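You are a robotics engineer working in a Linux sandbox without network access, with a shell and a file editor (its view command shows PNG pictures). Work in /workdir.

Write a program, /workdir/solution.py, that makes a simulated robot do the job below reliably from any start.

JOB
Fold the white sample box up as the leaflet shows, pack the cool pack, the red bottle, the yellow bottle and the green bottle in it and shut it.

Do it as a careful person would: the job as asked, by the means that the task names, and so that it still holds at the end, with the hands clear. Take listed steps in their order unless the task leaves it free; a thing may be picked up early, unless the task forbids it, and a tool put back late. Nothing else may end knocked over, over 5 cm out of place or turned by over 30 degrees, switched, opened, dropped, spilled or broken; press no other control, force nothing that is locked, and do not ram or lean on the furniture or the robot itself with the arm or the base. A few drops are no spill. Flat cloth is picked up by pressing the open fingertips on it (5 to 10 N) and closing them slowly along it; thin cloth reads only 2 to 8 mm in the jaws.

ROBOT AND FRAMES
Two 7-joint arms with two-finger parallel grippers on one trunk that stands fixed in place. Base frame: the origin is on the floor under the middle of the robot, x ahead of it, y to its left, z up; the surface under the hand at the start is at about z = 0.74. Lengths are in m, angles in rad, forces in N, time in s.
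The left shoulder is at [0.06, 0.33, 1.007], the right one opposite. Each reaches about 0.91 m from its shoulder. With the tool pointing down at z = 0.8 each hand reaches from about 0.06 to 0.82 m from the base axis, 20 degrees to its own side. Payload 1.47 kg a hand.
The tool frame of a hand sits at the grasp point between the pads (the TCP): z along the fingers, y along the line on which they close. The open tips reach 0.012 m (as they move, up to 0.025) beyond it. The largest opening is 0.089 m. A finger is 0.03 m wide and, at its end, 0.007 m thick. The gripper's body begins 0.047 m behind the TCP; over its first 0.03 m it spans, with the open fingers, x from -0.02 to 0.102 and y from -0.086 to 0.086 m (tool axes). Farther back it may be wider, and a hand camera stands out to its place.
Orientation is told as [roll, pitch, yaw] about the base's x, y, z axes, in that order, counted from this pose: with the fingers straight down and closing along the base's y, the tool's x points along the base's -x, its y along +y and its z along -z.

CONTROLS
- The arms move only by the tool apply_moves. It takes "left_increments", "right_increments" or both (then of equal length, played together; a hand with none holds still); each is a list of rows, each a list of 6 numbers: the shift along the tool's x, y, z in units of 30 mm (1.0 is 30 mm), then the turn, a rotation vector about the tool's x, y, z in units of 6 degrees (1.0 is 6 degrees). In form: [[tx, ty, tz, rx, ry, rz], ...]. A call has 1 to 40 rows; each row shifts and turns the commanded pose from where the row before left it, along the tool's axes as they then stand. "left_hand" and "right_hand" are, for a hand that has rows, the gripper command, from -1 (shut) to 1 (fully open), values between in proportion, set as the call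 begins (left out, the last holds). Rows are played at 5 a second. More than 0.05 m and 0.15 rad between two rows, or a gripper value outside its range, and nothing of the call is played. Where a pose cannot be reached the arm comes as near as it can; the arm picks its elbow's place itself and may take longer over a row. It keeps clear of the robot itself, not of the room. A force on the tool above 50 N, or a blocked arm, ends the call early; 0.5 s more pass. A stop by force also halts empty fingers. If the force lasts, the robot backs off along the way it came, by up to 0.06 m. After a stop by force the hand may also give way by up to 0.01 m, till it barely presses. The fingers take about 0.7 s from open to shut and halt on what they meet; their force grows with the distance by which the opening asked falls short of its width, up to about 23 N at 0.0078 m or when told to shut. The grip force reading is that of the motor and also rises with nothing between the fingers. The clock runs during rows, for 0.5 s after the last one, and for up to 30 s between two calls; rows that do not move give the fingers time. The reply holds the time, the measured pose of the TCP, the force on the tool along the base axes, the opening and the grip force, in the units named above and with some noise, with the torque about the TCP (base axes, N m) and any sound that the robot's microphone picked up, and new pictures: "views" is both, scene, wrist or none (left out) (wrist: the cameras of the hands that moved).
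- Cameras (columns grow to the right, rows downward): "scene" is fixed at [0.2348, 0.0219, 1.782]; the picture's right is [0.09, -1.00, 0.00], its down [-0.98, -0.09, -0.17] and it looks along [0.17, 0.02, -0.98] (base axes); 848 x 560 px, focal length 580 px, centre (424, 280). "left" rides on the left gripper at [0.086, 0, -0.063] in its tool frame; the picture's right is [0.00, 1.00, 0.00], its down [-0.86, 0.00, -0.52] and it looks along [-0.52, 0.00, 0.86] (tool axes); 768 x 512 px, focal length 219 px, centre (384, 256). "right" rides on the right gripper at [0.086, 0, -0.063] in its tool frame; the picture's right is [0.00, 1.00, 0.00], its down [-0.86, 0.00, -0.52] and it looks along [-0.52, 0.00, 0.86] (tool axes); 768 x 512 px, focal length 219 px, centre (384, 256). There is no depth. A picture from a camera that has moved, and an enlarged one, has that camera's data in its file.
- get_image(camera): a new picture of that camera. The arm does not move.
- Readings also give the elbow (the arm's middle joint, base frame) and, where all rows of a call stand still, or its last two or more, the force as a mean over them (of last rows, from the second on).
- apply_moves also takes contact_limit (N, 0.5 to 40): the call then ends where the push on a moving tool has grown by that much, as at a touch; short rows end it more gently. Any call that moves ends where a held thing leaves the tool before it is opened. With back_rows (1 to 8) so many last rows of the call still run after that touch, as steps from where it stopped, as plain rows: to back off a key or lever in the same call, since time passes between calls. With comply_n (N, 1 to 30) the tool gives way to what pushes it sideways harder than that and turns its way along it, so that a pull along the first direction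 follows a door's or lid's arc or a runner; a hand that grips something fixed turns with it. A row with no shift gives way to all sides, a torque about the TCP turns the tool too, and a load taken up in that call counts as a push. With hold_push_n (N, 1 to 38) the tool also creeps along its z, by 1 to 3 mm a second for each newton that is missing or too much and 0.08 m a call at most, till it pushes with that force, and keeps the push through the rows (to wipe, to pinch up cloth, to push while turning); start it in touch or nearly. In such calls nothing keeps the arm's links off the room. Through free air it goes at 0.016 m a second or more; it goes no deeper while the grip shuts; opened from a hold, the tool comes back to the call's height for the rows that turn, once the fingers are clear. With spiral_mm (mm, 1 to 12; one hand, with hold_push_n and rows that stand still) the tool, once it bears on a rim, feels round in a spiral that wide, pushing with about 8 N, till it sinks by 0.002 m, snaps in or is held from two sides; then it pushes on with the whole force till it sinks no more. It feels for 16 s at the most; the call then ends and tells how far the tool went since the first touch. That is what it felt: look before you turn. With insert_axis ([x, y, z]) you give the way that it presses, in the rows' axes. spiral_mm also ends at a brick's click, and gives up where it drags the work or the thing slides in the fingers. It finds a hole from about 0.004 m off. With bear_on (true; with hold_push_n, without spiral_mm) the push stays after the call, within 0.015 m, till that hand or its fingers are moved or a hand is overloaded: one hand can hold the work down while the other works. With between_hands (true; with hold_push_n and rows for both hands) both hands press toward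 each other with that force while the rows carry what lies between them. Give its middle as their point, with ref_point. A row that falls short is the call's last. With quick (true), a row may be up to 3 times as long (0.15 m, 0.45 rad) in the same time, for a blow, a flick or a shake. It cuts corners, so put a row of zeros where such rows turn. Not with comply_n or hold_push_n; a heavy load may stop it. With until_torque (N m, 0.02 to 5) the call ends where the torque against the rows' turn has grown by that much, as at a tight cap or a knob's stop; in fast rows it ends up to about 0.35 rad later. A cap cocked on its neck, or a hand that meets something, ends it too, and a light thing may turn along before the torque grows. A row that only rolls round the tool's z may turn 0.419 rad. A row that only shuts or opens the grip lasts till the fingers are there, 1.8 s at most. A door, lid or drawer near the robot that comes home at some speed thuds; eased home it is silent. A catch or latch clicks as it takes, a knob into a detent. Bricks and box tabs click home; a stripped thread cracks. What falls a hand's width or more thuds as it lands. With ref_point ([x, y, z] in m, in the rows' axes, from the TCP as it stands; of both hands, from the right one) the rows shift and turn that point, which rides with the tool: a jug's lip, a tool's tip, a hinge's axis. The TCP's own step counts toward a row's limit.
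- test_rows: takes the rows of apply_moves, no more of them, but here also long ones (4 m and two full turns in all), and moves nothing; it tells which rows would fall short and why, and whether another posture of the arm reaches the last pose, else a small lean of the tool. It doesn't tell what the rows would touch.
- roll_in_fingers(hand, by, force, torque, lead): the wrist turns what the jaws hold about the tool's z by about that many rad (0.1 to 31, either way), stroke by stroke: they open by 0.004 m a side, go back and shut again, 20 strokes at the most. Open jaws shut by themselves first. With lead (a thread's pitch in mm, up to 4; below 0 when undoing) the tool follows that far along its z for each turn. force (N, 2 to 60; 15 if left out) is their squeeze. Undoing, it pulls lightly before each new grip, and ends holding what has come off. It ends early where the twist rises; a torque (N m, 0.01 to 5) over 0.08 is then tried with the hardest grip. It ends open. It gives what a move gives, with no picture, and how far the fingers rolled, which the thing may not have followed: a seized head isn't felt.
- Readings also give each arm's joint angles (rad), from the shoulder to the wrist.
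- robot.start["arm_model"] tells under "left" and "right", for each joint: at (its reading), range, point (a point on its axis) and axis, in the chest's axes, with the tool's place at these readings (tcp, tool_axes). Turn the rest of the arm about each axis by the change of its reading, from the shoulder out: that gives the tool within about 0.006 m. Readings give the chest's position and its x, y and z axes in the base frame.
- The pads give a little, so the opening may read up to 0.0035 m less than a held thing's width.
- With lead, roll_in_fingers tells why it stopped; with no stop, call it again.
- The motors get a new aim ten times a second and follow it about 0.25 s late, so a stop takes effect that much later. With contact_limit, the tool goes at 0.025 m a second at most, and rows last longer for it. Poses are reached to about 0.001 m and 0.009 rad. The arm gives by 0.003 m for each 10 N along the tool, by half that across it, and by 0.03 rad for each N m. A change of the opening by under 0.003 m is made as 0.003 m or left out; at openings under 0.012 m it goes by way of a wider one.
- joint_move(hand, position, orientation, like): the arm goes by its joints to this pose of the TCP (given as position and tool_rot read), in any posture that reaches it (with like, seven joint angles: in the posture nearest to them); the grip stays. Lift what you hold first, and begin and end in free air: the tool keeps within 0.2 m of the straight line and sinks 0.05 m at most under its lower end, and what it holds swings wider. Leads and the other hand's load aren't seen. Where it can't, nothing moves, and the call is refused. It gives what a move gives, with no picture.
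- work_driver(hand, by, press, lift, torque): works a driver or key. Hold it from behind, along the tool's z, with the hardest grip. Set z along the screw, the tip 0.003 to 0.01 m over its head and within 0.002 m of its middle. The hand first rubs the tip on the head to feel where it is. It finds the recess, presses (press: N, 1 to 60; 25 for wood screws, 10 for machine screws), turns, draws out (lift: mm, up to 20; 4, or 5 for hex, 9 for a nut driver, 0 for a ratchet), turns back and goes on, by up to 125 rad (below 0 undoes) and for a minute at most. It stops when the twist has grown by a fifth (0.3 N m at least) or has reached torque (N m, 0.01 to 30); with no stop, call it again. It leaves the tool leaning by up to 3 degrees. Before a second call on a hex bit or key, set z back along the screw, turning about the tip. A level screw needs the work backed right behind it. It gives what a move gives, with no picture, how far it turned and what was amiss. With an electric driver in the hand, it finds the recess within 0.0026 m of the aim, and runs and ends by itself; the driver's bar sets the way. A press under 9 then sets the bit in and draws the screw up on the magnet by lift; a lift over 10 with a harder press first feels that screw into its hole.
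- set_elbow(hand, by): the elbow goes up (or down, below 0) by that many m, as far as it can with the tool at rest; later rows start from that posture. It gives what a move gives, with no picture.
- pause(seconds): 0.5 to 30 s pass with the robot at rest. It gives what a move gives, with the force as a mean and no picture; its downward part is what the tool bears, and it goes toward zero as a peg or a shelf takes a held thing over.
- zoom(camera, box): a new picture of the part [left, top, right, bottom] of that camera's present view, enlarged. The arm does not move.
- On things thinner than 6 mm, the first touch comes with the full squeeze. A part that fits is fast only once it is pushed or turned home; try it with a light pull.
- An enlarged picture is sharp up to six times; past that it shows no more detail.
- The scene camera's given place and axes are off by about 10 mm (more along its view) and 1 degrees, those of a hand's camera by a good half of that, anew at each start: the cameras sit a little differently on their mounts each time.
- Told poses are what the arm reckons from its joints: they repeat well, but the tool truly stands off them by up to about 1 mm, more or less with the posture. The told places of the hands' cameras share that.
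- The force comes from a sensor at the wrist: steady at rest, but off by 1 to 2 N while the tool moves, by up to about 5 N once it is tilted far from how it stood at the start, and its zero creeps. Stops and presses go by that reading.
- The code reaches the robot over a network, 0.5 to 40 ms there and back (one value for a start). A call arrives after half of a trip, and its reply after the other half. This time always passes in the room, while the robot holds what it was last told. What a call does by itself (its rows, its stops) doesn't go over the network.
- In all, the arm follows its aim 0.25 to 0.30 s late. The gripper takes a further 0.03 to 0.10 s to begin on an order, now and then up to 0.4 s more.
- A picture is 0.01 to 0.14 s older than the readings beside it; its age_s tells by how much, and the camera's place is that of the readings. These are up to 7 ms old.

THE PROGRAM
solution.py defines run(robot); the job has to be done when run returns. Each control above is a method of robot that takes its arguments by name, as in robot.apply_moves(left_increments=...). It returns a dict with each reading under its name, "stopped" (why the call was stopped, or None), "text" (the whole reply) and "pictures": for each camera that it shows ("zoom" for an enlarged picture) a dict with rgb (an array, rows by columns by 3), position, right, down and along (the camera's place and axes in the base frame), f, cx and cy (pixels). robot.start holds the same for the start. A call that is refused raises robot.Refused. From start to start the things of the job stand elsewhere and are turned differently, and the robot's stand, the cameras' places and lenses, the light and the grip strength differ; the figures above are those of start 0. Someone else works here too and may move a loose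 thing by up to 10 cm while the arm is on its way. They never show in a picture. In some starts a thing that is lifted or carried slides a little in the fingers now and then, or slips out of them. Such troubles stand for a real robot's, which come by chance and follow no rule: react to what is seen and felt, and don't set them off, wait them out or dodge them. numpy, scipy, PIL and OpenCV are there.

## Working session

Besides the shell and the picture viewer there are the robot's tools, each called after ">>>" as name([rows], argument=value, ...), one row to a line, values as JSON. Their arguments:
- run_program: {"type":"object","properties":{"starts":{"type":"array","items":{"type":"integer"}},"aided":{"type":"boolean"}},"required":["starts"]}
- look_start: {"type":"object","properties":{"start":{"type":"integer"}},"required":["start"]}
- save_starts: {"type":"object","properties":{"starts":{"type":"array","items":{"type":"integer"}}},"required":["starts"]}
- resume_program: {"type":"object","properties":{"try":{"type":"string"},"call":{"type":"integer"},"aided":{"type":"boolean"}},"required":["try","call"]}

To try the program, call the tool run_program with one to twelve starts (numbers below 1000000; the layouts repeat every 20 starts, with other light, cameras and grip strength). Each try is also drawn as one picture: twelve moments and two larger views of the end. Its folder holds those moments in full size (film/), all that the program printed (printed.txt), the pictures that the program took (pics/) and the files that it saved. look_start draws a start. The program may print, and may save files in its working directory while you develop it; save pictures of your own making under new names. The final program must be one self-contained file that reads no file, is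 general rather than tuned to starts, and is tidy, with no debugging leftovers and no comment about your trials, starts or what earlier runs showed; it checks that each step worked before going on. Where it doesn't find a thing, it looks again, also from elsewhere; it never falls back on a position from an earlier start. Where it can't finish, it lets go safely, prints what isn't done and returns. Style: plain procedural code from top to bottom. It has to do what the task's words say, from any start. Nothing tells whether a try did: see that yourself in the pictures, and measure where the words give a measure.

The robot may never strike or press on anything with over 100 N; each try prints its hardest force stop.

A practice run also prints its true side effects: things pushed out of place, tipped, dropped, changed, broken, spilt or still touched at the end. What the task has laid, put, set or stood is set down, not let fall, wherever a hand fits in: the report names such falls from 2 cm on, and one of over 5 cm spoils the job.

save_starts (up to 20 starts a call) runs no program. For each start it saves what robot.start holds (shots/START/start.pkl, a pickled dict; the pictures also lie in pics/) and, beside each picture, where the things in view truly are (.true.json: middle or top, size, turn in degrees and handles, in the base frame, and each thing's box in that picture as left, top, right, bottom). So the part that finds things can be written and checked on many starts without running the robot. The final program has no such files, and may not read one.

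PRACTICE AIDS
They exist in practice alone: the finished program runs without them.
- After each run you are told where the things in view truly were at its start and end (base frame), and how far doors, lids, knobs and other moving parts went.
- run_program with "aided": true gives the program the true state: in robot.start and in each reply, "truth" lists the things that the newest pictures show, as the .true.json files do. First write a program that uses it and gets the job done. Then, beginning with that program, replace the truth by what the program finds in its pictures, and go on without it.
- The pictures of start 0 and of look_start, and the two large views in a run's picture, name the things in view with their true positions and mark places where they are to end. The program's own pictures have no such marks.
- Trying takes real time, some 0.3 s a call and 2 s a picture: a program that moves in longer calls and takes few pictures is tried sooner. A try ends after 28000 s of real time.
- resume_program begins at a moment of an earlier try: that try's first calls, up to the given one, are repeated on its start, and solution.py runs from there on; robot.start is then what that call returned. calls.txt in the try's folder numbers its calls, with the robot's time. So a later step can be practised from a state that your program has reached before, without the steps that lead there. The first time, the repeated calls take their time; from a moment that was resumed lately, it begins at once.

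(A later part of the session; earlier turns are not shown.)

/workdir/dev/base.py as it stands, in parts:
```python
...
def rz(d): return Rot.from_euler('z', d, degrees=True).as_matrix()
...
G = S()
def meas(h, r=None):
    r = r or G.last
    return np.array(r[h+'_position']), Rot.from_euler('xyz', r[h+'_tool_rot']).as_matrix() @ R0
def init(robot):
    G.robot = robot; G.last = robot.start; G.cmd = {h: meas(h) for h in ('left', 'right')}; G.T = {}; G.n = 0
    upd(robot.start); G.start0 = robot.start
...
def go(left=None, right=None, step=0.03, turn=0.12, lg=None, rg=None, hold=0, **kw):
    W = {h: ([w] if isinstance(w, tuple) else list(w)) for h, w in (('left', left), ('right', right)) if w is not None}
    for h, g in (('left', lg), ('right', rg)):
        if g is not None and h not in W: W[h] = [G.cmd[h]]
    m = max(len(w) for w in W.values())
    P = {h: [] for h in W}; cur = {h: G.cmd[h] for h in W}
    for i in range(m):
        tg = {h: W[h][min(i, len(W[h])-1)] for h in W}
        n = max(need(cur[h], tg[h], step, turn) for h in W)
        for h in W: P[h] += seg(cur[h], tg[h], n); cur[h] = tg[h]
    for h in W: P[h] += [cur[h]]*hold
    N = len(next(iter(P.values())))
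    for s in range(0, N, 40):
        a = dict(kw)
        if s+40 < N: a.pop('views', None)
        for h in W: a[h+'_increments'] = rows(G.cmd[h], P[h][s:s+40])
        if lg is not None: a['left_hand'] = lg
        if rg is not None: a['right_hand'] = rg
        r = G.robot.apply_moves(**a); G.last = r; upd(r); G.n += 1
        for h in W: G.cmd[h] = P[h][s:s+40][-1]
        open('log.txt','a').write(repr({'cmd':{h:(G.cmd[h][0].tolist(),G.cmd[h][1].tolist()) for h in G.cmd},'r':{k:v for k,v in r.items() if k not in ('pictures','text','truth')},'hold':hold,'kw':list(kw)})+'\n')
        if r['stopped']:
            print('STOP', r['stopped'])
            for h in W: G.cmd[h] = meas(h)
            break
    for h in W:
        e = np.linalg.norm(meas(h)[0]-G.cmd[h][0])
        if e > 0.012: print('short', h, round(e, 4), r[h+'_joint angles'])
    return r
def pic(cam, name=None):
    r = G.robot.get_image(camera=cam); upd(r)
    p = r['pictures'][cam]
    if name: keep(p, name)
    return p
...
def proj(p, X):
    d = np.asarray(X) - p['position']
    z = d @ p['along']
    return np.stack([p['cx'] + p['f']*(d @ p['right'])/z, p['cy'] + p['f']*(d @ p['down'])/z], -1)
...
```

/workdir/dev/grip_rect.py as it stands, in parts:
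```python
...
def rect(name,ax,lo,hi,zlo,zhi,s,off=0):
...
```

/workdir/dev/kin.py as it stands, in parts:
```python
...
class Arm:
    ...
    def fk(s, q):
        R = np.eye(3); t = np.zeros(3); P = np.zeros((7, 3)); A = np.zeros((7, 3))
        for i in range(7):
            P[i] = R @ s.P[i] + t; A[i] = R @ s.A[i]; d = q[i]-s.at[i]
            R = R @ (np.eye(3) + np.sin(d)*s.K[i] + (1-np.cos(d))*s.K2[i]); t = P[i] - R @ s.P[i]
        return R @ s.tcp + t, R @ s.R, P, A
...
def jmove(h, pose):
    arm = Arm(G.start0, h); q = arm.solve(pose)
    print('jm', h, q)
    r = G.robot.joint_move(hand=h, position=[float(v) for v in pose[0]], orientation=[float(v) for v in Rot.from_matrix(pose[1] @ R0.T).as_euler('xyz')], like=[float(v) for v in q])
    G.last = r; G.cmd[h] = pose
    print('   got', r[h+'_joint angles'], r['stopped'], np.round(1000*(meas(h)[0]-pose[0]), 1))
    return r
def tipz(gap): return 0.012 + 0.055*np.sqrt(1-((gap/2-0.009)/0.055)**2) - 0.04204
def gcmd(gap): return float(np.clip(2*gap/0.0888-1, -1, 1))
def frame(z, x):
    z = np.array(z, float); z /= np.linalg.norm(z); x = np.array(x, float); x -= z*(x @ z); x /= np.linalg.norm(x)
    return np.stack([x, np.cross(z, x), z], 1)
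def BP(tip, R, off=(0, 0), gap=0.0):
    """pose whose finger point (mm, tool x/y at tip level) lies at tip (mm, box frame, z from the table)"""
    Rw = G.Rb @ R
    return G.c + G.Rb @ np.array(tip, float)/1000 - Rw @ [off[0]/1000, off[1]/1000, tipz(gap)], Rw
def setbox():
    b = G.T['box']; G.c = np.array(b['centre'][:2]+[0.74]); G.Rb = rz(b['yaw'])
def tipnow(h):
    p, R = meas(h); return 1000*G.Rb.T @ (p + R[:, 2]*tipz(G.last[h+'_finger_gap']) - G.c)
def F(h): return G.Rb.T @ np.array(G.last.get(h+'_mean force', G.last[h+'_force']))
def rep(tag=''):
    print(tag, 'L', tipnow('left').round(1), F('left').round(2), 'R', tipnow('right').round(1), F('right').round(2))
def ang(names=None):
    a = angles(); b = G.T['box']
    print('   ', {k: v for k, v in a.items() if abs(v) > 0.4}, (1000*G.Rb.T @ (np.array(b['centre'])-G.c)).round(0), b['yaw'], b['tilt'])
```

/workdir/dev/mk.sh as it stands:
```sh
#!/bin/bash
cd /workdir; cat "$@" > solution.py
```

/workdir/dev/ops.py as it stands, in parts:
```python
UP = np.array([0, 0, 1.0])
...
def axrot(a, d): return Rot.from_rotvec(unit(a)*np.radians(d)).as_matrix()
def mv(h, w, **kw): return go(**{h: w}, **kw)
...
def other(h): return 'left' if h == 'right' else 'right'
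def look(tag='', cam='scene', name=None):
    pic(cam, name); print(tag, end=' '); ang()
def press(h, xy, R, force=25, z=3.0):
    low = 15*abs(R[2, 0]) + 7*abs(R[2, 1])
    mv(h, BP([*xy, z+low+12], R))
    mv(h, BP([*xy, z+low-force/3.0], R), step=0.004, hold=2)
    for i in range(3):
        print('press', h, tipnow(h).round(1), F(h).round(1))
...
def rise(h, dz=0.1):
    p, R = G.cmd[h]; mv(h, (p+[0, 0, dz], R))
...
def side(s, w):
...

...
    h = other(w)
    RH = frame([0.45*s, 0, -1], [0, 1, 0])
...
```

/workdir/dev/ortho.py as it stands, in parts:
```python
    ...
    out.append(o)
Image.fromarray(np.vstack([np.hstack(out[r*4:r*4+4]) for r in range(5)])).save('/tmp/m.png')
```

>>> run_program(starts=[13], aided=true)

```text
start 13: the program ran to its end; ended at 63 s after 41 calls; force stops 0; side effects: none; picture: runs/012_start13/film.png
truly, at the start (base frame, m): white sample box middle [0.38, 0.171, 0.741], turned -113.0 degrees; cool pack middle [0.46, -0.122, 0.758], turned 43.0 degrees; white sample box inside top [0.382, 0.171, 0.743], turned -113.0 degrees; red bottle middle [0.417, -0.243, 0.763], turned 43.0 degrees; yellow bottle middle [0.376, -0.199, 0.763], turned 43.0 degrees; green bottle middle [0.336, -0.155, 0.763], turned 43.0 degrees; white sample board middle [0.416, -0.163, 0.744], turned 43.0 degrees; white sample box back wall middle [0.464, 0.136, 0.741], turned to -0.0 degrees (shut 90.0, open 0.0); white sample box left back ear middle [0.509, 0.246, 0.741], turned to 0.0 degrees (shut 90.0, open 0.0); white sample box lid middle [0.543, 0.104, 0.741], turned to 0.0 degrees (shut 90.0, open 0.0); white sample box left side middle [0.426, 0.28, 0.741], turned to 0.0 degrees (shut 90.0, open 0.0); white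 sample box right back ear middle [0.418, 0.028, 0.741], turned to 0.0 degrees (shut 90.0, open 0.0); white sample box right side middle [0.335, 0.062, 0.741], turned to 0.0 degrees (shut 90.0, open 0.0); white sample box front wall middle [0.297, 0.206, 0.741], turned to -0.0 degrees (shut 90.0, open 0.0); white sample box left lid wing middle [0.587, 0.202, 0.741], turned to 0.0 degrees (shut 90.0, open 0.0); white sample box right lid wing middle [0.504, 0.003, 0.741], turned to 0.0 degrees (shut 90.0, open 0.0)
truly, at the end (base frame, m): white sample box middle [0.384, 0.174, 0.742], turned -113.0 degrees; cool pack middle [0.46, -0.122, 0.758], turned 43.0 degrees; white sample box inside top [0.385, 0.173, 0.743], turned -113.0 degrees; red bottle middle [0.417, -0.243, 0.763], turned 43.0 degrees; yellow bottle middle [0.376, -0.199, 0.763], turned 43.0 degrees; green bottle middle [0.336, -0.155, 0.763], turned 43.0 degrees; white sample box left side middle [0.424, 0.269, 0.762], turned to 71.0 degrees (shut 90.0, open 0.0); white sample box left back ear middle [0.507, 0.234, 0.762], turned to -0.1 degrees (shut 90.0, open 0.0); white sample box left front ear middle [0.339, 0.306, 0.762], turned to -0.1 degrees (shut 90.0, open 0.0); white sample box right side middle [0.337, 0.065, 0.742], turned to 0.0 degrees (shut 90.0, open 0.0); white sample box front wall middle [0.3, 0.21, 0.742], turned to 0.0 degrees (shut 90.0, open 0.0); white sample box back wall middle [0.467, 0.138, 0.741], turned to -0.0 degrees (shut 90.0, open 0.0); white sample box wall top middle [0.277, 0.219, 0.742], turned to -0.0 degrees (shut 90.0, open 0.0); white sample box right back ear middle [0.42, 0.03, 0.742], turned to 0.0 degrees (shut 90.0, open 0.0); white sample box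 right front ear middle [0.252, 0.102, 0.742], turned to 0.0 degrees (shut 90.0, open 0.0); white sample box inner wall middle [0.255, 0.229, 0.742], turned to -0.0 degrees (shut 90.0, open 0.0)
truly, parts that move: white sample box back wall turns from 90 (shut) to 0 (open) degrees: -0 at the start, -0 to -0 on the way, -0 at the end; white sample box left back ear turns from 90 (shut) to 0 (open) degrees: 0 at the start, -10.1 to 0 on the way, -0.1 at the end; white sample box lid turns from 90 (shut) to 0 (open) degrees: 0 at the start, 0 to 0 on the way, 0 at the end; white sample box left side turns from 90 (shut) to 0 (open) degrees: 0 at the start, 0 to 139.6 on the way, 71 at the end; white sample box right back ear turns from 90 (shut) to 0 (open) degrees: 0 at the start, 0 to 0 on the way, 0 at the end; white sample box right side turns from 90 (shut) to 0 (open) degrees: 0 at the start, 0 to 5.1 on the way, 0 at the end; white sample box front wall turns from 90 (shut) to 0 (open) degrees: -0 at the start, -0 to -0 on the way, 0 at the end; white sample box left lid wing turns from 90 (shut) to 0 (open) degrees: 0 at the start, 0 to 0 on the way, 0 at the end
jm left [-0.0226 -0.1331 -0.032   2.3608  0.412   1.1432 -0.6721]
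   got [0.031, -0.134, -0.086, 2.363, 0.405, 1.14, -0.668] None [-0.5  0.2 -0.1]
jm right [ 0.936  -0.0747 -0.0001  2.2848  0.0001  0.9318  1.3377]
   got [0.991, -0.075, -0.054, 2.283, -0.007, 0.932, 1.346] None [ 0.2 -0.   0.2]
press left [-20.4   0.6   3.5] [ 0.6 -7.4 19.1]
table [153.9  -0.2   0.4] [-0.1 -0.   0.9]
  a -0.2 r 40.3 rad 7.3 tan -6.5 [-2.8 -0.1 -0.7]
  a 1.7 r 40.3 rad 5.7 tan 0.8 [-4.8 -0.2  2.7]
  a 1.9 r 38.3 rad 7.0 tan 0.5 [-5.6 -0.2  2.5]
  a 6.4 r 36.6 rad 7.9 tan 1.8 [-6.4 -0.5  3.9]
  a 23.8 r 29.5 rad 0.5 tan 0.3 [-0.1 -0.2 -0. ]
slipped
top L [-23.8   3.3   3.6] [-4.7  -2.72 16.93] R [76.4  0.1 19.2] [-0.2  -0.06 -0.05]
held     {} [-6.  3.  1.] -113.0 0
free     {} [-4.  2.  2.] -113.0 0
press right [18.5  0.4  3.9] [ 3.9 -1.  11.7]
table [-154.6    0.3    0.4] [-0.3 -0.4  0.7]
  a 0.6 r 42.6 rad 9.6 tan 0.0 [ 5.1 -0.2 -1.3]
  a 7.5 r 41.9 rad 10.4 tan 2.3 [ 5.  -0.3 -1.7]
  a 12.4 r 41.6 rad 10.0 tan 3.7 [ 5.3 -0.3 -0.8]
  a 18.9 r 41.3 rad 10.0 tan 4.4 [ 5.5 -0.5 -1. ]
  a 25.8 r 41.1 rad 10.0 tan 4.6 [ 5.8 -0.5 -1.7]
  a 32.4 r 40.5 rad 11.4 tan 4.4 [ 5.8 -0.4 -1.9]
  a 39.9 r 40.7 rad 9.7 tan 4.4 [ 5.6 -0.4 -2.8]
  a 46.1 r 40.6 rad 11.4 tan 4.4 [ 6.2 -0.6 -3.4]
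  a 53.0 r 40.5 rad 10.9 tan 4.2 [ 5.8 -0.6 -3.7]
top L [-79.1   0.3  22.6] [-6.24 -2.3   6.98] R [19.   1.   4.3] [ 4.51 -0.46 12.01]
held     {'left back ear': -10.1, 'left side': 139.6, 'left front ear': -10.1} [-0.  1.  1.] -113.0 0
free     {'left side': 71.0} [-0.  1.  2.] -113.0 0
35
```

```bash
cd /workdir; ls dev runs; tail -2 runs/012_start13/calls.txt; python3 - <<'E'
s=open('/workdir/dev/base.py').read()
s=s.replace("        if r['stopped']:\n","        open('log.txt','a').write(repr({'cmd':{h:(G.cmd[h][0].tolist(),G.cmd[h][1].tolist()) for h in G.cmd},'r':{k:v for k,v in r.items() if k not in ('pictures','text','truth')},'hold':hold,'kw':list(kw)})+'\\n')\n        if r['stopped']:\n")
open('/workdir/dev/base.py','w').write(s)
s=open('/workdir/dev/ops.py').read()
s=s.replace("""    print('press', h, tipnow(h).round(1), F(h).round(1))
""","""    for i in range(3):
        print('press', h, tipnow(h).round(1), F(h).round(1))
        e = F(h) - UP*force
        if np.linalg.norm(e) < 3: break
        p, R = G.cmd[h]; mv(h, (p + G.Rb @ e/2500, R), hold=2)
""")
s+='''
def ear(s, t, w, phi=70, top=165):
    """s: +1 right, t: -1 front / +1 back"""
    h = other(w)
    RH = frame([0.45*s, 0, -1], [0, 1, 0])
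    u = np.array([s*np.cos(np.radians(phi)), 0, np.sin(np.radians(phi))])   # up the side
    n = np.array([-s*u[2], 0, s*u[0]])                                        # inner normal
    o = np.array([96.5*s, 65.8*t, 1.5]) + 14*u
    def at(a, r=38, gap=0):
        d = np.cos(np.radians(a))*np.array([0, t, 0]) + np.sin(np.radians(a))*n
        m = -np.sin(np.radians(a))*np.array([0, t, 0]) + np.cos(np.radians(a))*n
        return BP(o + r*d - m*(8.5+gap), frame(-u, axrot(u, -s*t*(-1)*0) @ (d*t if t > 0 else -d)))
    go(**{h: BP([-35*s, -20*t, 90], RH), w: (at(0, gap=8)[0]+[0, 0, 0.08], at(0)[1])})
    press(h, [-35*s, -20*t], RH, 15)
    mv(w, at(0, gap=8))
    for a in (45, 90, 120, 140, top):
        a0 = G.a if a > 45 else 0; G.a = a
        mv(w, [at(b) for b in np.linspace(a0, a, 7)[1:]], step=0.008, hold=2); rep(f'a {a}')
        if a >= 140: look('held')
    p, R = at(top-60)
    mv(w, [at(top-20), at(top-40), at(top-60), (p + G.Rb @ u*0.06, R)]); rise(h); look('free')
'''
open('/workdir/dev/ops.py','w').write(s)
E
cat > dev/e6.py <<'E'
def run(robot):
    init(robot); pic('scene'); setbox()
    side(1, 'right'); setbox()
    ear(1, -1, 'right')
E
dev/mk.sh dev/base.py dev/kin.py dev/ops.py dev/e6.py
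```

```text
dev:
base.py
e1.py
e2.py
e3.py
e4.py
e5.py
grip_rect.py
kin.py
mk.sh
mont.py
ops.py
ortho.py

runs:
002_start7
003_start7
004_start6
005_start8
006_start8
007_start13
008_start13
009_start13
010_start13
011_start13
012_start13
40 63.2 s apply_moves
41 63.3 s get_image
```

>>> resume_program(try="runs/012_start13", call=41, aided=true)

```text
start 13: the program ran to its end; ended at 123 s after 41 calls; force stops 0; side effects: none; picture: runs/013_start13/film.png
truly, at the start (base frame, m): white sample box middle [0.38, 0.171, 0.741], turned -113.0 degrees; cool pack middle [0.46, -0.122, 0.758], turned 43.0 degrees; white sample box inside top [0.382, 0.171, 0.743], turned -113.0 degrees; red bottle middle [0.417, -0.243, 0.763], turned 43.0 degrees; yellow bottle middle [0.376, -0.199, 0.763], turned 43.0 degrees; green bottle middle [0.336, -0.155, 0.763], turned 43.0 degrees; white sample board middle [0.416, -0.163, 0.744], turned 43.0 degrees; white sample box back wall middle [0.464, 0.136, 0.741], turned to -0.0 degrees (shut 90.0, open 0.0); white sample box left back ear middle [0.509, 0.246, 0.741], turned to 0.0 degrees (shut 90.0, open 0.0); white sample box lid middle [0.543, 0.104, 0.741], turned to 0.0 degrees (shut 90.0, open 0.0); white sample box left side middle [0.426, 0.28, 0.741], turned to 0.0 degrees (shut 90.0, open 0.0); white sample box right back ear middle [0.418, 0.028, 0.741], turned to 0.0 degrees (shut 90.0, open 0.0); white sample box right side middle [0.335, 0.062, 0.741], turned to 0.0 degrees (shut 90.0, open 0.0); white sample box front wall middle [0.297, 0.206, 0.741], turned to -0.0 degrees (shut 90.0, open 0.0); white sample box left lid wing middle [0.587, 0.202, 0.741], turned to 0.0 degrees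 (shut 90.0, open 0.0); white sample box right lid wing middle [0.504, 0.003, 0.741], turned to 0.0 degrees (shut 90.0, open 0.0)
truly, at the end (base frame, m): white sample box middle [0.382, 0.176, 0.742], turned -113.0 degrees; cool pack middle [0.46, -0.122, 0.758], turned 43.0 degrees; white sample box inside top [0.384, 0.176, 0.743], turned -113.0 degrees; red bottle middle [0.417, -0.243, 0.763], turned 43.0 degrees; yellow bottle middle [0.376, -0.199, 0.763], turned 43.0 degrees; green bottle middle [0.336, -0.155, 0.763], turned 43.0 degrees; white sample box right front ear middle [0.286, 0.126, 0.774], turned to 83.9 degrees (shut 90.0, open 0.0); white sample box right side middle [0.34, 0.077, 0.76], turned to 60.3 degrees (shut 90.0, open 0.0); white sample box left side middle [0.422, 0.272, 0.762], turned to 71.0 degrees (shut 90.0, open 0.0); white sample box left back ear middle [0.505, 0.236, 0.762], turned to -0.1 degrees (shut 90.0, open 0.0); white sample box front wall middle [0.298, 0.212, 0.742], turned to 0.3 degrees (shut 90.0, open 0.0); white sample box back wall middle [0.466, 0.141, 0.742], turned to 0.0 degrees (shut 90.0, open 0.0); white sample box wall top middle [0.275, 0.221, 0.742], turned to -0.0 degrees (shut 90.0, open 0.0); white sample box inner wall middle [0.253, 0.231, 0.742], turned to -0.0 degrees (shut 90.0, open 0.0); white sample box left front ear middle [0.337, 0.308, 0.762], turned to -0.1 degrees (shut 90.0, open 0.0); white sample box right back ear middle [0.423, 0.042, 0.76], turned to -0.3 degrees (shut 90.0, open 0.0)
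truly, parts that move: white sample box back wall turns from 90 (shut) to 0 (open) degrees: -0 at the start, -0.2 to -0 on the way, 0 at the end; white sample box left back ear turns from 90 (shut) to 0 (open) degrees: 0 at the start, -10.1 to 0 on the way, -0.1 at the end; white sample box lid turns from 90 (shut) to 0 (open) degrees: 0 at the start, 0 to 0 on the way, -0 at the end; white sample box left side turns from 90 (shut) to 0 (open) degrees: 0 at the start, 0 to 139.6 on the way, 71 at the end; white sample box right back ear turns from 90 (shut) to 0 (open) degrees: 0 at the start, -10.3 to 0 on the way, -0.3 at the end; white sample box right side turns from 90 (shut) to 0 (open) degrees: 0 at the start, 0 to 139.7 on the way, 60.3 at the end; white sample box front wall turns from 90 (shut) to 0 (open) degrees: -0 at the start, -0 to 0.3 on the way, 0.3 at the end; white sample box left lid wing turns from 90 (shut) to 0 (open) degrees: 0 at the start, 0 to 0 on the way, 0 at the end
press left [-20.2  -0.2   3.4] [ 0.4 -6.7 19.4]
press left [-20.3  -0.1   3.3] [ 2.3 -4.9 25.9]
press left [-20.3  -0.1   3.2] [ 1.1 -3.3 27.4]
short left 0.0127 [0.168, 0.148, 0.028, 2.552, 0.719, 0.654, -0.833]
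table [154.3  -0.4   0.4] [ 1.3 -0.7  2.7]
  a -0.2 r 41.3 rad 9.7 tan -7.1 [-3.8 -0.1 -0.7]
  a 0.3 r 41.4 rad 6.8 tan 0.5 [-4.7 -0.1  3.7]
  a 5.4 r 40.4 rad 9.7 tan 1.5 [-6.5  0.   4.5]
  a 10.4 r 39.7 rad 10.6 tan 3.0 [-7.4 -0.1  5.3]
  a 16.7 r 39.0 rad 10.9 tan 4.6 [-7.8 -0.1  5.3]
  a 24.2 r 38.6 rad 11.2 tan 4.9 [-8.2 -0.3  4.5]
  a 32.1 r 38.0 rad 13.6 tan 5.2 [-8.1 -0.2  3.7]
  a 41.3 r 38.4 rad 12.6 tan 5.4 [-7.3 -0.3  2.4]
  a 53.4 r 38.4 rad 13.0 tan 5.6 [-4.8 -0.4  0.2]
top L [-22.8   0.1   3.5] [-4.04 -0.69 24.68] R [78.5  0.3 20.2] [ 7.66 -0.19  6.99]
held     {'left side': 71.0, 'right side': 139.7, 'right back ear': -10.3, 'right front ear': -10.3} [-2.  0.  1.] -113.0 0
free     {'left side': 71.0, 'right side': 71.0} [-1. -3.  2.] -113.0 0
press left [-35.2  20.2   4.3] [-0.2 -2.4  8.6]
press left [-35.3  20.1   4. ] [ 1.  -2.4 12.9]
press left [-35.3  20.2   3.9] [ 0.4 -2.2 14.9]
short right 0.0238 [1.098, 0.216, 0.04, 2.548, -0.232, -0.019, 1.77]
a 45 L [-35.4  20.4   3.9] [ 0.45 -2.08 14.7 ] R [ 80.8 -99.2  21.3] [ 0.73 -0.96  0.04]
a 90 L [-35.4  20.4   3.9] [ 0.41 -2.   14.7 ] R [ 64.7 -74.9  27.7] [ 0.19 -1.26  0.26]
a 120 L [-35.5  20.5   3.9] [ 0.45 -1.87 14.62] R [ 65.6 -55.2  26.9] [-0.15 -1.    0.95]
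a 140 L [-35.5  20.5   3.9] [ 0.41 -1.84 14.64] R [ 71.5 -42.9  24.8] [-0.03 -0.92  0.4 ]
held     {'left side': 71.0, 'right side': 62.6, 'right front ear': 144.8} [-0.  1.  1.] -113.0 0
a 165 L [-35.5  20.5   3.9] [ 0.4  -1.46 14.6 ] R [ 76.5 -37.4  23.2] [-0.28 -0.88  0.3 ]
held     {'left side': 71.0, 'right side': 60.3, 'right front ear': 154.8} [-0.  1.  1.] -113.0 0
free     {'left side': 71.0, 'right side': 60.3, 'right front ear': 83.9} [0. 0. 2.] -113.0 0
```

```bash
cd /workdir; cat > dev/fitk.py <<'E'
import sys
exec(open('/workdir/dev/base.py').read()); exec(open('/workdir/dev/kin.py').read())
st=pickle.load(open('/workdir/shots/13/start.pkl','rb'))
arms={h:Arm(st,h) for h in('left','right')}
A=[];b=[];info=[]
for f in sys.argv[1:]:
  for l in open(f):
    d=eval(l); r=d['r']
    if r['stopped'] or d['hold']<2: continue
    for h in arms:
        Fv=np.array(r.get(h+'_mean force',r[h+'_force'])); M=np.array(r[h+'_moment'])
        if np.linalg.norm(Fv)<4: continue
        p,R=meas(h,r); pc,Rc=map(np.array,d['cmd'][h])
        e=np.r_[p-pc,Rot.from_matrix(R@Rc.T).as_rotvec()]
        pf,_,P,Ax=arms[h].fk(np.array(r[h+'_joint angles']))
        J=np.vstack([np.cross(Ax,pf-P).T,Ax.T]); tau=J.T@np.r_[Fv,M]
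        W=np.array([1,1,1,.1,.1,.1])[:,None]
        A.append(W*np.hstack([J*tau, J*np.tanh(tau/0.3)])); b.append(W[:,0]*e); info.append((h,Fv,e,np.linalg.norm(pf-p)))
from scipy.optimize import nnls
for cols in (slice(0,7),slice(0,14)):
    AA=np.vstack(A)[:,cols]; bb=np.concatenate(b); x,_=nnls(AA,bb)
    print(x*1000, 'rms',1000*np.sqrt(np.mean((AA@x-bb)**2)))
AA=np.vstack(A)[:,:7]; x,_=nnls(AA,bb)
for a,i in list(zip(A,info))[::max(1,len(A)//14)]: print(i[0],i[1].round(1),(1000*i[2][:3]).round(1),(1000*a[:3,:7]@x).round(1),round(1000*i[3],1))
E
python3 dev/fitk.py runs/013_start13/log.txt
```

```text
[ 2.8488  3.2738  0.      0.      0.      6.2402 96.6201] rms 0.8633982317320852
[ 2.7694  3.281   0.      0.      0.      5.8771  0.      0.      0.      0.      0.      0.      0.815  29.9337] rms 0.8619524752625467
left [-6.3  2.2 19.4] [0.  0.3 6.9] [ 1.9 -1.7  5.9] 0.6
left [-3.5  0.3 27.4] [ 4.6 -0.4 11. ] [ 5.  -2.3 10.1] 0.9
left [ 0.3 -1.  25. ] [ 5.9 -0.5 11.3] [ 6.3 -1.7 10.2] 0.6
right [-4.4 -8.7  7.1] [-1.3 -3.4  0.7] [-0.7 -2.6  0.2] 1.3
right [-2.6 -6.3 -0.4] [-1.6 -4.2 -3.7] [-1.8 -4.1 -3.7] 1.1
right [-3.8 -9.  -0.6] [-2.4 -5.7 -4.5] [-2.5 -5.7 -5.2] 0.8
right [ -3.7 -10.3  -1. ] [-2.6 -6.5 -5.3] [-2.5 -6.6 -6. ] 0.8
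right [ -4.1 -11.   -1.3] [-2.8 -6.9 -5.3] [-2.8 -7.1 -6.5] 1.5
right [ -4.4 -11.4   0.1] [-2.8 -7.3 -4.5] [-2.6 -6.8 -5.7] 0.5
right [ -5.9 -13.    2.8] [-2.8 -7.2 -3.7] [-2.6 -6.6 -4.6] 1.1
right [ -5.1 -11.9   4.3] [-2.3 -6.5 -2.4] [-1.7 -5.5 -2.9] 1.4
right [ -5.1 -11.1   7.1] [-1.4 -4.4 -0.2] [-0.8 -3.9 -0.2] 0.3
right [-3.2 -7.   7. ] [-0.5 -1.9  1.4] [ 0.5 -1.4  2.5] 0.9
left [-2.6  0.1 12.9] [ 1.1 -0.2  5.7] [ 1.9 -1.3  5. ] 0.9
left [-2.1  0.4 14.7] [ 2.3 -0.2  6.4] [ 3. -1.  6.] 0.5
left [-1.9  0.3 14.6] [ 2.4 -0.2  6.4] [ 3. -1.  6.] 0.8
left [-1.5  0.2 14.6] [ 2.4 -0.2  6.4] [ 3.2 -1.   6.1] 0.8
```

```bash
cd /workdir/runs/004_start6; cat > /workdir/dev/outl.py <<'E'
exec(open('/workdir/dev/base.py').read())
import cv2
c=np.array([0.473,0.152,0.743]); Rb=rz(-4)
s=3.4
xs=np.arange(-155,155,1/s); ys=np.arange(-175,290,1/s)
Y,X=np.meshgrid(ys,xs); W=c+(np.stack([X,Y,0*X],-1)/1000)@Rb.T
out=np.zeros(X.shape+(3,),'u1')
for n in ['top','z1','z3','z5','z0','z2','z4']:
    P=pickle.load(open(n+'.pkl','rb')); im=np.array(Image.open(n+'.png')); u=proj(P,W).astype('f4')
    o=cv2.remap(im,u[...,0],u[...,1],cv2.INTER_LINEAR); m=(u[...,0]>1)&(u[...,0]<766)&(u[...,1]>1)&(u[...,1]<510)
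    out[m]=o[m]
np.save('/tmp/rect.npy',out)
for g in range(-170,290,10):
    x=int((g+175)*s); out[::4,x]=(255,0,0) if g%50==0 else (0,0,255)
    if g%50==0: cv2.putText(out,str(g),(x+1,12),0,0.45,(255,255,0))
for g in range(-150,155,10):
    y=int((g+155)*s); out[y,::4]=(255,0,0) if g%50==0 else (0,0,255)
    if g%50==0: cv2.putText(out,str(g),(1,y),0,0.45,(255,255,0))
Image.fromarray(out).save('/tmp/m.png')
E
python3 /workdir/dev/outl.py
```

```text
(no output)
```

View /tmp/m.png

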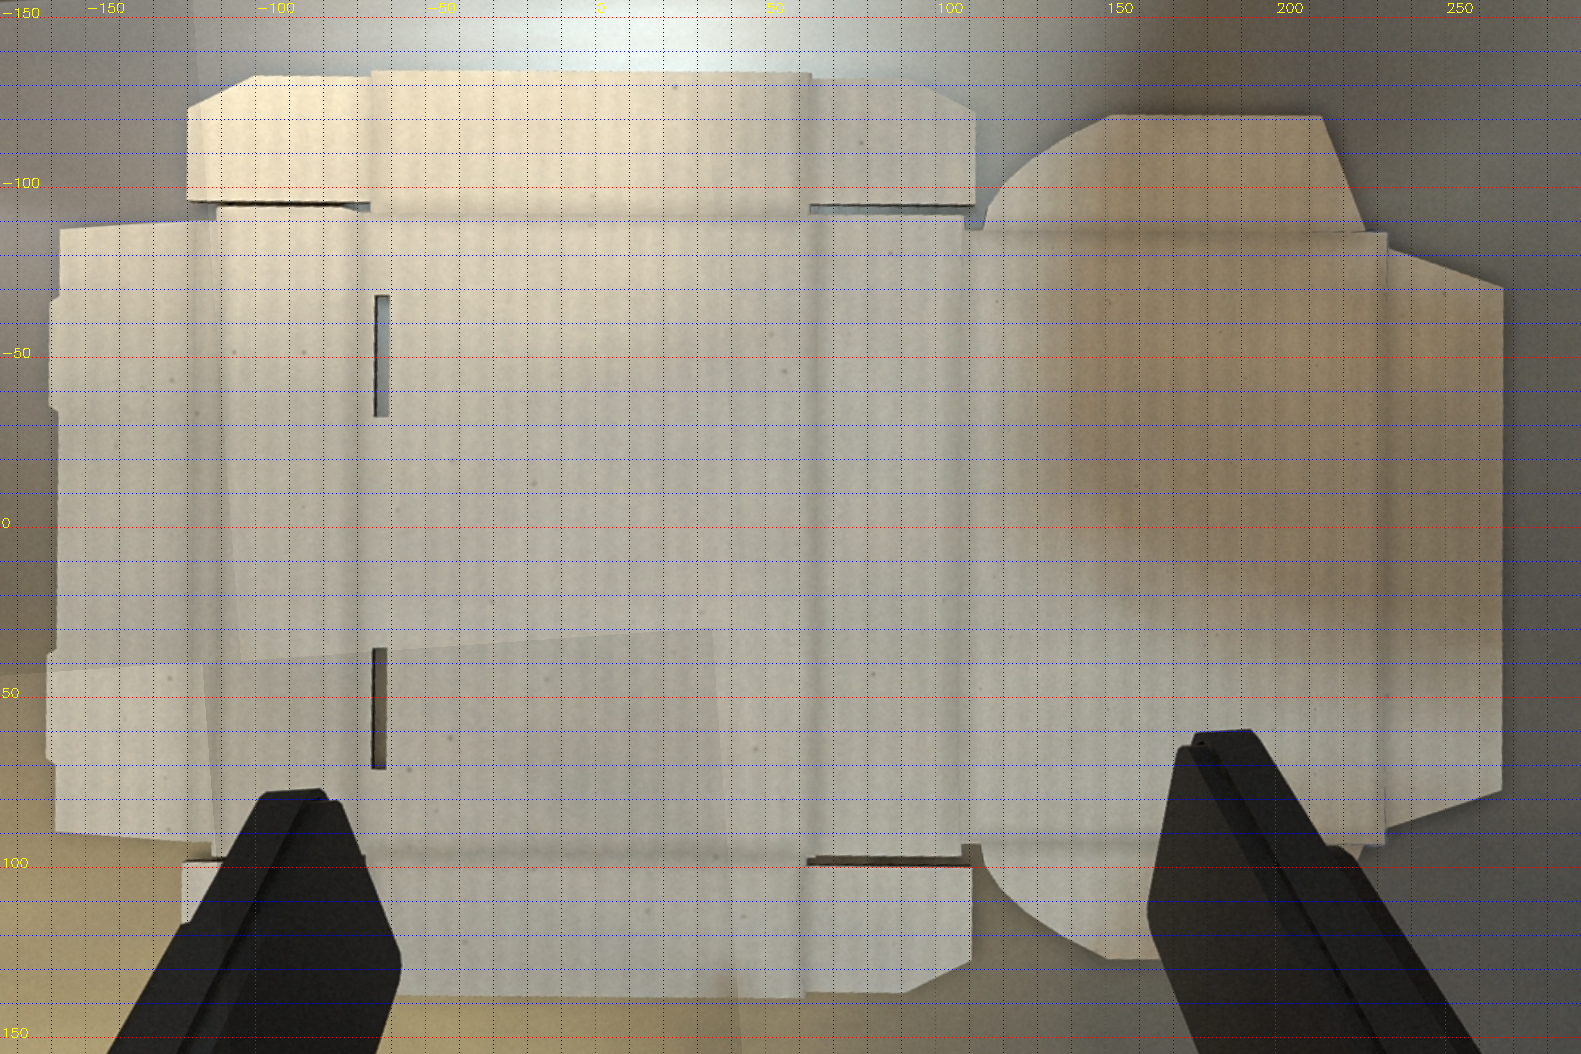

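```bash
cd /workdir; cat > dev/ops.py <<'E'
UP = np.array([0, 0, 1.0]); EX = np.array([1.0, 0, 0]); EY = np.array([0, 1.0, 0])
GIVE = np.array([2.9, 3.3, 0.5, 0.5, 1.0, 6.0, 10.0])*1e-3
def unit(v): v = np.array(v, float); return v/np.linalg.norm(v)
def axrot(a, d): return Rot.from_rotvec(unit(a)*np.radians(d)).as_matrix()
def cs(d): return np.cos(np.radians(d)), np.sin(np.radians(d))
def mv(h, w, **kw): return go(**{h: w}, **kw)
def grip(h, gap, hold=4, **kw): return go(**{h[0]+'g': gcmd(gap)}, hold=hold, **kw)
def other(h): return 'left' if h == 'right' else 'right'
def look(tag='', cam='scene', name=None):
    pic(cam, name); print(tag, end=' '); ang()
def comp(h):
    """mm of give for each N on the tip, box axes"""
    p, R, P, A = Arm(G.start0, h).fk(np.array(G.last[h+'_joint angles']))
    J = np.cross(A, p + R[:, 2]*0.024 - P).T
    return 1000*G.Rb.T @ (J*GIVE) @ J.T @ G.Rb
def shift(h, d):
    p, R = G.cmd[h]; return (p + G.Rb @ np.array(d, float)/1000, R)
def press(h, xy, R, force=25, z=3.4):
    low = 15*abs(R[2, 0]) + 7*abs(R[2, 1])
    t = np.array([*xy, z+low-2.9]) if low > 2 else np.array([*xy, z])
    mv(h, BP(t+UP*8, R), step=0.02)
    mv(h, [BP(t, R), BP(t - comp(h) @ UP*force, R)], step=0.004, hold=2)
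    for i in range(3):
        print('press', h, tipnow(h).round(1), F(h).round(1))
        e = F(h) - UP*force
        if np.linalg.norm(e) < 3.5: break
        mv(h, shift(h, comp(h) @ e), hold=2)
def rise(h, dz=100): mv(h, shift(h, UP*dz))
def lift(h, R, hinge, out, L, force, tan, upto, half=7, gap=0.0, stops=(20,)):
    hinge = np.array(hinge, float); out = np.array(out, float)
    e = hinge + out*(L+half); e[2] = 0
    mv(h, [BP(e+out*8+UP*12, R, gap=gap), BP(e+out*8+UP*3, R, gap=gap)], step=0.02)
    mv(h, BP(e+out*6-UP*0.3, R, gap=gap), step=0.002, hold=2); z0 = tipnow(h)[2]
    print('table', tipnow(h).round(1), F(h).round(1))
    C = comp(h); want = out*force + UP*1.0
    mv(h, [BP(e+UP*0.2, R, gap=gap), BP(e+UP*z0 - C @ want, R, gap=gap)], step=0.003, hold=2)
    for i in range(3):
        d = F(h) - want; print('  pre', tipnow(h).round(1), F(h).round(1))
        if abs(d @ out) < 0.15*force and abs(d[2]) < 2: break
        mv(h, shift(h, C @ d), hold=2)
    t0 = tipnow(h); c0 = 1000*G.Rb.T @ (G.cmd[h][0] + G.cmd[h][1][:, 2]*tipz(gap) - G.c) + C @ F(h)
    def at(a):
        c, s = cs(a); er = out*c + UP*s; et = UP*c - out*s
        return BP(c0 + L*(er-out) - 1.5*(et-UP) - C @ (er*force - et*tan*min(1, a/13)), R, gap=gap), er, et
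    a0 = 0
    for a in (*stops, upto):
        mv(h, [at(b)[0] for b in np.arange(a0+2.5, a+0.1, 2.5)], step=0.01, hold=2); a0 = a
        _, er, et = at(a); d = tipnow(h) - t0 + out*L
        print('  a', a, 'meas %.1f r %.1f rad %.1f tan %.1f' % (np.degrees(np.arctan2(d[2], d @ out)), np.linalg.norm(d), F(h) @ er, -F(h) @ et))
    t = tipnow(h)
    mv(h, [BP(t+out*8+UP*3, R, gap=gap), BP(e+out*12+UP*(t[2]+3), R, gap=gap)], step=0.015)
def side(s, w):
    h = other(w); out = np.array([s, 0, 0.0])
    RH = frame([0.45*s, 0, -1], [0, 1, 0]); RW = frame([0, 0, -1], [0, 1, 0])
    go(**{h: BP([-20*s, 0, 70], RH), w: BP([160*s, 0, 70], RW)})
    press(h, [-20*s, 0], RH, 30)
    lift(w, RW, [96.5*s, 0, 1.5], out, 43, 11, 4.5, 50)
    def at(th, r=32):
        c, sn = cs(th)
        if th < 90: return BP([s*(96.5+43*c+1.5*sn+7), 0, min(r, 43*sn-9)], RW)
        return BP([s*(96.5+r*c+1.5*sn+7), 0, 1.5+r*sn-1.5*c], RW)
    mv(w, BP([155*s, 0, 5], RW))
    mv(w, [at(t) for t in range(20, 151, 10)], step=0.012, hold=2); rep('top')
    go(**{w: [BP([105*s, 0, 55], RW), BP([130*s, 0, 70], RW)], h: [G.cmd[h], BP([-20*s, 0, 70], RH)]}); look('free')
def ear(s, t, w, phi=70, top=165, hxy=None):
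    """s: +1 right, t: -1 front / +1 back"""
    h = other(w); hxy = hxy or [-30*s, -20*t]
    RH = frame([0.45*s, 0, -1], [0, 1, 0])
    c, sn = cs(phi); u = np.array([s*c, 0, sn]); n = np.array([-s*sn, 0, c])
    o = np.array([96.5*s, 65.8*t, 1.5]) + 16*u
    RW = frame([-0.15*s, 0, -1], [0, 1, 0])
    def at(a, r=38, gap=0):
        c, sn = cs(a); d = c*t*EY + sn*n; m = -sn*t*EY + c*n
        reach = 7*abs(m @ RW[:, 1]) + 15*abs(m @ RW[:, 0])
        corner = -7*np.sign(m @ RW[:, 1])*RW[:, 1] - 15*np.clip(4*(m @ RW[:, 0]), -1, 1)*RW[:, 0]
        return BP(o + r*d - m*(1.5+gap) + corner, RW)
    p, R = at(0, gap=12)
    go(**{h: BP([*hxy, 70], RH), w: (p+[0, 0, 0.055], R)})
    press(h, hxy, RH, 12)
    mv(w, [at(0, gap=12)]+[at(b) for b in np.arange(0, top+1, 15)], step=0.012, hold=2); rep('top'); look('held')
    p, R = at(top-75)
    mv(w, [at(top-25), at(top-50), at(top-75), (p + [0, 0, 0.06], R)]); rise(h, 70); look('free')
E
cat > dev/e7.py <<'E'
def run(robot):
    init(robot); setbox()
    RL = frame([0.45, 0, -1], [0, 1, 0]); RR = frame([0, 0, -1], [0, 1, 0])
    jmove('left', BP([-100, 0, 150], RL)); jmove('right', BP([170, 0, 150], RR))
    go(lg=-1, rg=-1, hold=3)
    side(1, 'right'); setbox()
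    side(-1, 'left'); setbox()
    ear(-1, -1, 'left'); setbox()
    ear(1, -1, 'right'); setbox()
    print(G.n)
E
sed -i 's/if e > 0.012: print/if e > 0.02: print/' dev/base.py
dev/mk.sh dev/base.py dev/kin.py dev/ops.py dev/e7.py
```

```text
(no output)
```

>>> run_program(starts=[2], aided=true)

```text
start 2: the program ran to its end; ended at 100 s after 57 calls; force stops 1, the hardest at 53 N; side effects: none; picture: runs/014_start2/film.png
truly, at the start (base frame, m): white sample box middle [0.484, 0.243, 0.741], turned -48.0 degrees; cool pack middle [0.544, 0.017, 0.758], turned 109.0 degrees; white sample box inside top [0.485, 0.244, 0.743], turned -48.0 degrees; red bottle middle [0.638, -0.07, 0.763], turned 109.0 degrees; yellow bottle middle [0.581, -0.09, 0.763], turned 109.0 degrees; green bottle middle [0.524, -0.11, 0.763], turned 109.0 degrees; white sample box front wall middle [0.417, 0.182, 0.741], turned to -0.0 degrees (shut 90.0, open 0.0); white sample box wall top middle [0.398, 0.165, 0.741], turned to -0.0 degrees (shut 90.0, open 0.0); white sample box inner wall middle [0.38, 0.149, 0.741], turned to 0.0 degrees (shut 90.0, open 0.0); white sample box left front ear middle [0.336, 0.268, 0.741], turned to -0.0 degrees (shut 90.0, open 0.0); white sample box left side middle [0.404, 0.33, 0.741], turned to 0.0 degrees (shut 90.0, open 0.0); white sample box right front ear middle [0.495, 0.093, 0.741], turned to -0.0 degrees (shut 90.0, open 0.0); white sample board middle [0.563, -0.04, 0.744], turned 109.0 degrees; white sample box back wall middle [0.551, 0.304, 0.741], turned to -0.0 degrees (shut 90.0, open 0.0); white sample box right side middle [0.563, 0.156, 0.741], turned to 0.0 degrees (shut 90.0, open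 0.0); white sample box left back ear middle [0.471, 0.391, 0.741], turned to 0.0 degrees (shut 90.0, open 0.0)
truly, at the end (base frame, m): white sample box middle [0.472, 0.245, 0.742], turned -50.0 degrees; cool pack middle [0.544, 0.017, 0.758], turned 109.0 degrees; white sample box inside top [0.474, 0.246, 0.743], turned -50.0 degrees; red bottle middle [0.638, -0.07, 0.763], turned 109.0 degrees; yellow bottle middle [0.581, -0.09, 0.763], turned 109.0 degrees; green bottle middle [0.524, -0.11, 0.763], turned 109.0 degrees; white sample box right front ear middle [0.469, 0.107, 0.762], turned to -1.2 degrees (shut 90.0, open 0.0); white sample box left side middle [0.396, 0.335, 0.742], turned to 0.0 degrees (shut 90.0, open 0.0); white sample box right side middle [0.539, 0.167, 0.762], turned to 73.8 degrees (shut 90.0, open 0.0); white sample box back wall middle [0.542, 0.304, 0.742], turned to 0.0 degrees (shut 90.0, open 0.0); white sample box left back ear middle [0.464, 0.394, 0.742], turned to 0.4 degrees (shut 90.0, open 0.0); white sample box front wall middle [0.403, 0.186, 0.742], turned to 0.0 degrees (shut 90.0, open 0.0); white sample box wall top middle [0.384, 0.17, 0.742], turned to 0.1 degrees (shut 90.0, open 0.0); white sample box inner wall middle [0.366, 0.154, 0.742], turned to 0.6 degrees (shut 90.0, open 0.0); white sample box left front ear middle [0.325, 0.275, 0.742], turned to 0.0 degrees (shut 90.0, open 0.0); white sample box right back ear middle [0.608, 0.226, 0.762], turned to -1.2 degrees (shut 90.0, open 0.0)
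truly, parts that move: white sample box front wall turns from 90 (shut) to 0 (open) degrees: -0 at the start, -0 to 0.1 on the way, 0 at the end; white sample box wall top turns from 90 (shut) to 0 (open) degrees: -0 at the start, -0 to 0.1 on the way, 0.1 at the end; white sample box inner wall turns from 90 (shut) to 0 (open) degrees: 0 at the start, 0 to 0.6 on the way, 0.6 at the end; white sample box left front ear turns from 90 (shut) to 0 (open) degrees: -0 at the start, -0 to -0 on the way, 0 at the end; white sample box left side turns from 90 (shut) to 0 (open) degrees: 0 at the start, 0 to 0 on the way, 0 at the end; white sample box right front ear turns from 90 (shut) to 0 (open) degrees: -0 at the start, -3.5 to -0 on the way, -1.2 at the end; white sample box back wall turns from 90 (shut) to 0 (open) degrees: -0 at the start, -0 to -0 on the way, 0 at the end; white sample box right side turns from 90 (shut) to 0 (open) degrees: 0 at the start, 0 to 136.3 on the way, 73.8 at the end
-0.494, 0.019, 2.758, 0.562, 0.714, 0.188] None [-0.4  0.5 -0.6]
jm right [ 0.6928  0.9878  0.0008  0.7016 -0.0007  1.4518 -0.0397]
   got [0.7, 0.993, -0.016, 0.691, 0.014, 1.456, -0.045] None [ 0.   0.5 -0. ]
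short left 0.0225 [0.037, 0.169, 0.152, 2.573, 1.475, 0.232, -0.52]
press left [-20.1  -0.5   3.5] [ 2.6  7.4 34.3]
press left [-20.1  -0.6   3.6] [ 5.4 -0.5 24.1]
press left [-20.1  -0.6   3.6] [ 1.7  3.2 28.3]
table [152.7   0.    0.7] [-0.2 -0.5  1.7]
  pre [140.6  -0.5   0.7] [11.8  0.4  2.7]
  a 20 meas 22.1 r 42.8 rad 9.5 tan 3.9
  a 50 meas 47.9 r 42.6 rad 9.7 tan 4.5
top L [-23.1  -1.    3.7] [-2.28 -0.48 29.95] R [77.6  0.7 23. ] [ 2.69 -1.16  5.26]
free     {'right front ear': -1.0, 'right side': 69.7, 'right back ear': -1.0} [-6. -2.  2.] -48.0 0
STOP stopped in row 17 (right hand): the force on the tool passed its limit at 53 N (the readings are from after the stop); the commanded pose is now the measured one
press right [19.8  0.8  5.9] [ 0.4 -0.1  2.3]
STOP stopped in row 4 (right hand): the arm was blocked; the commanded pose is now the measured one
press right [19.7  2.   6.4] [ 0.9  5.  48.7]
press right [24.6 20.2 39.5] [-0.1 -0.  -0.1]
table [-152.4    0.1    0.5] [-0.3 -0.3  0.9]
  pre [-141.5    2.     3.6] [-0.1 -0.1  0.1]
  pre [-136.6    4.2    5.7] [-0.  -0.1  0. ]
  pre [-131.1    6.3    7.9] [-0.  -0.2  0. ]
  a 20 meas 26.6 r 39.5 rad 0.1 tan -0.1
  a 50 meas 53.6 r 42.0 rad -0.0 tan 0.2
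top L [-76.8   1.   19.4] [ 0.03 -0.18  0.05] R [23.9  6.1  5.4] [ 0.56  2.39 18.7 ]
free     {'right front ear': -1.0, 'right side': 69.5, 'right back ear': -1.0} [ 0. -4.  2.] -48.0 0
short right 0.0234 [0.649, 1.173, 0.25, 0.874, 0.222, 1.086, -0.096]
press right [30.  20.5  4. ] [ 0.   3.1 23. ]
press right [30.8 21.9  5.2] [-0.3 -1.6  4.1]
press right [30.8 22.   4. ] [ 0.2  4.1 16. ]
top L [-84.4 -44.1  21.9] [-0.09 -0.23  0.1 ] R [30.9 22.4  4.2] [-0.28 -2.54  8.4 ]
held     {'right front ear': -1.0, 'right side': 69.5, 'right back ear': -1.0} [1. 2. 1.] -47.0 0
free     {'right front ear': -1.0, 'right side': 69.5, 'right back ear': -1.0} [1. 2. 2.] -47.0 0
press left [-29.9  21.3   4.1] [ 1.9  2.6 12. ]
top L [-32.3  21.4   4. ] [-1.92  2.25 14.18] R [ 85.7 -44.8  21.3] [ 1.41 -0.84  2.53]
held     {'inner wall': 0.6, 'right front ear': -1.3, 'right side': 123.3, 'right back ear': -1.3} [-4. -1.  1.] -49.0 0
free     {'inner wall': 0.6, 'right front ear': -1.2, 'right side': 73.8, 'right back ear': -1.2} [-4. -3.  2.] -50.0 0
49
```

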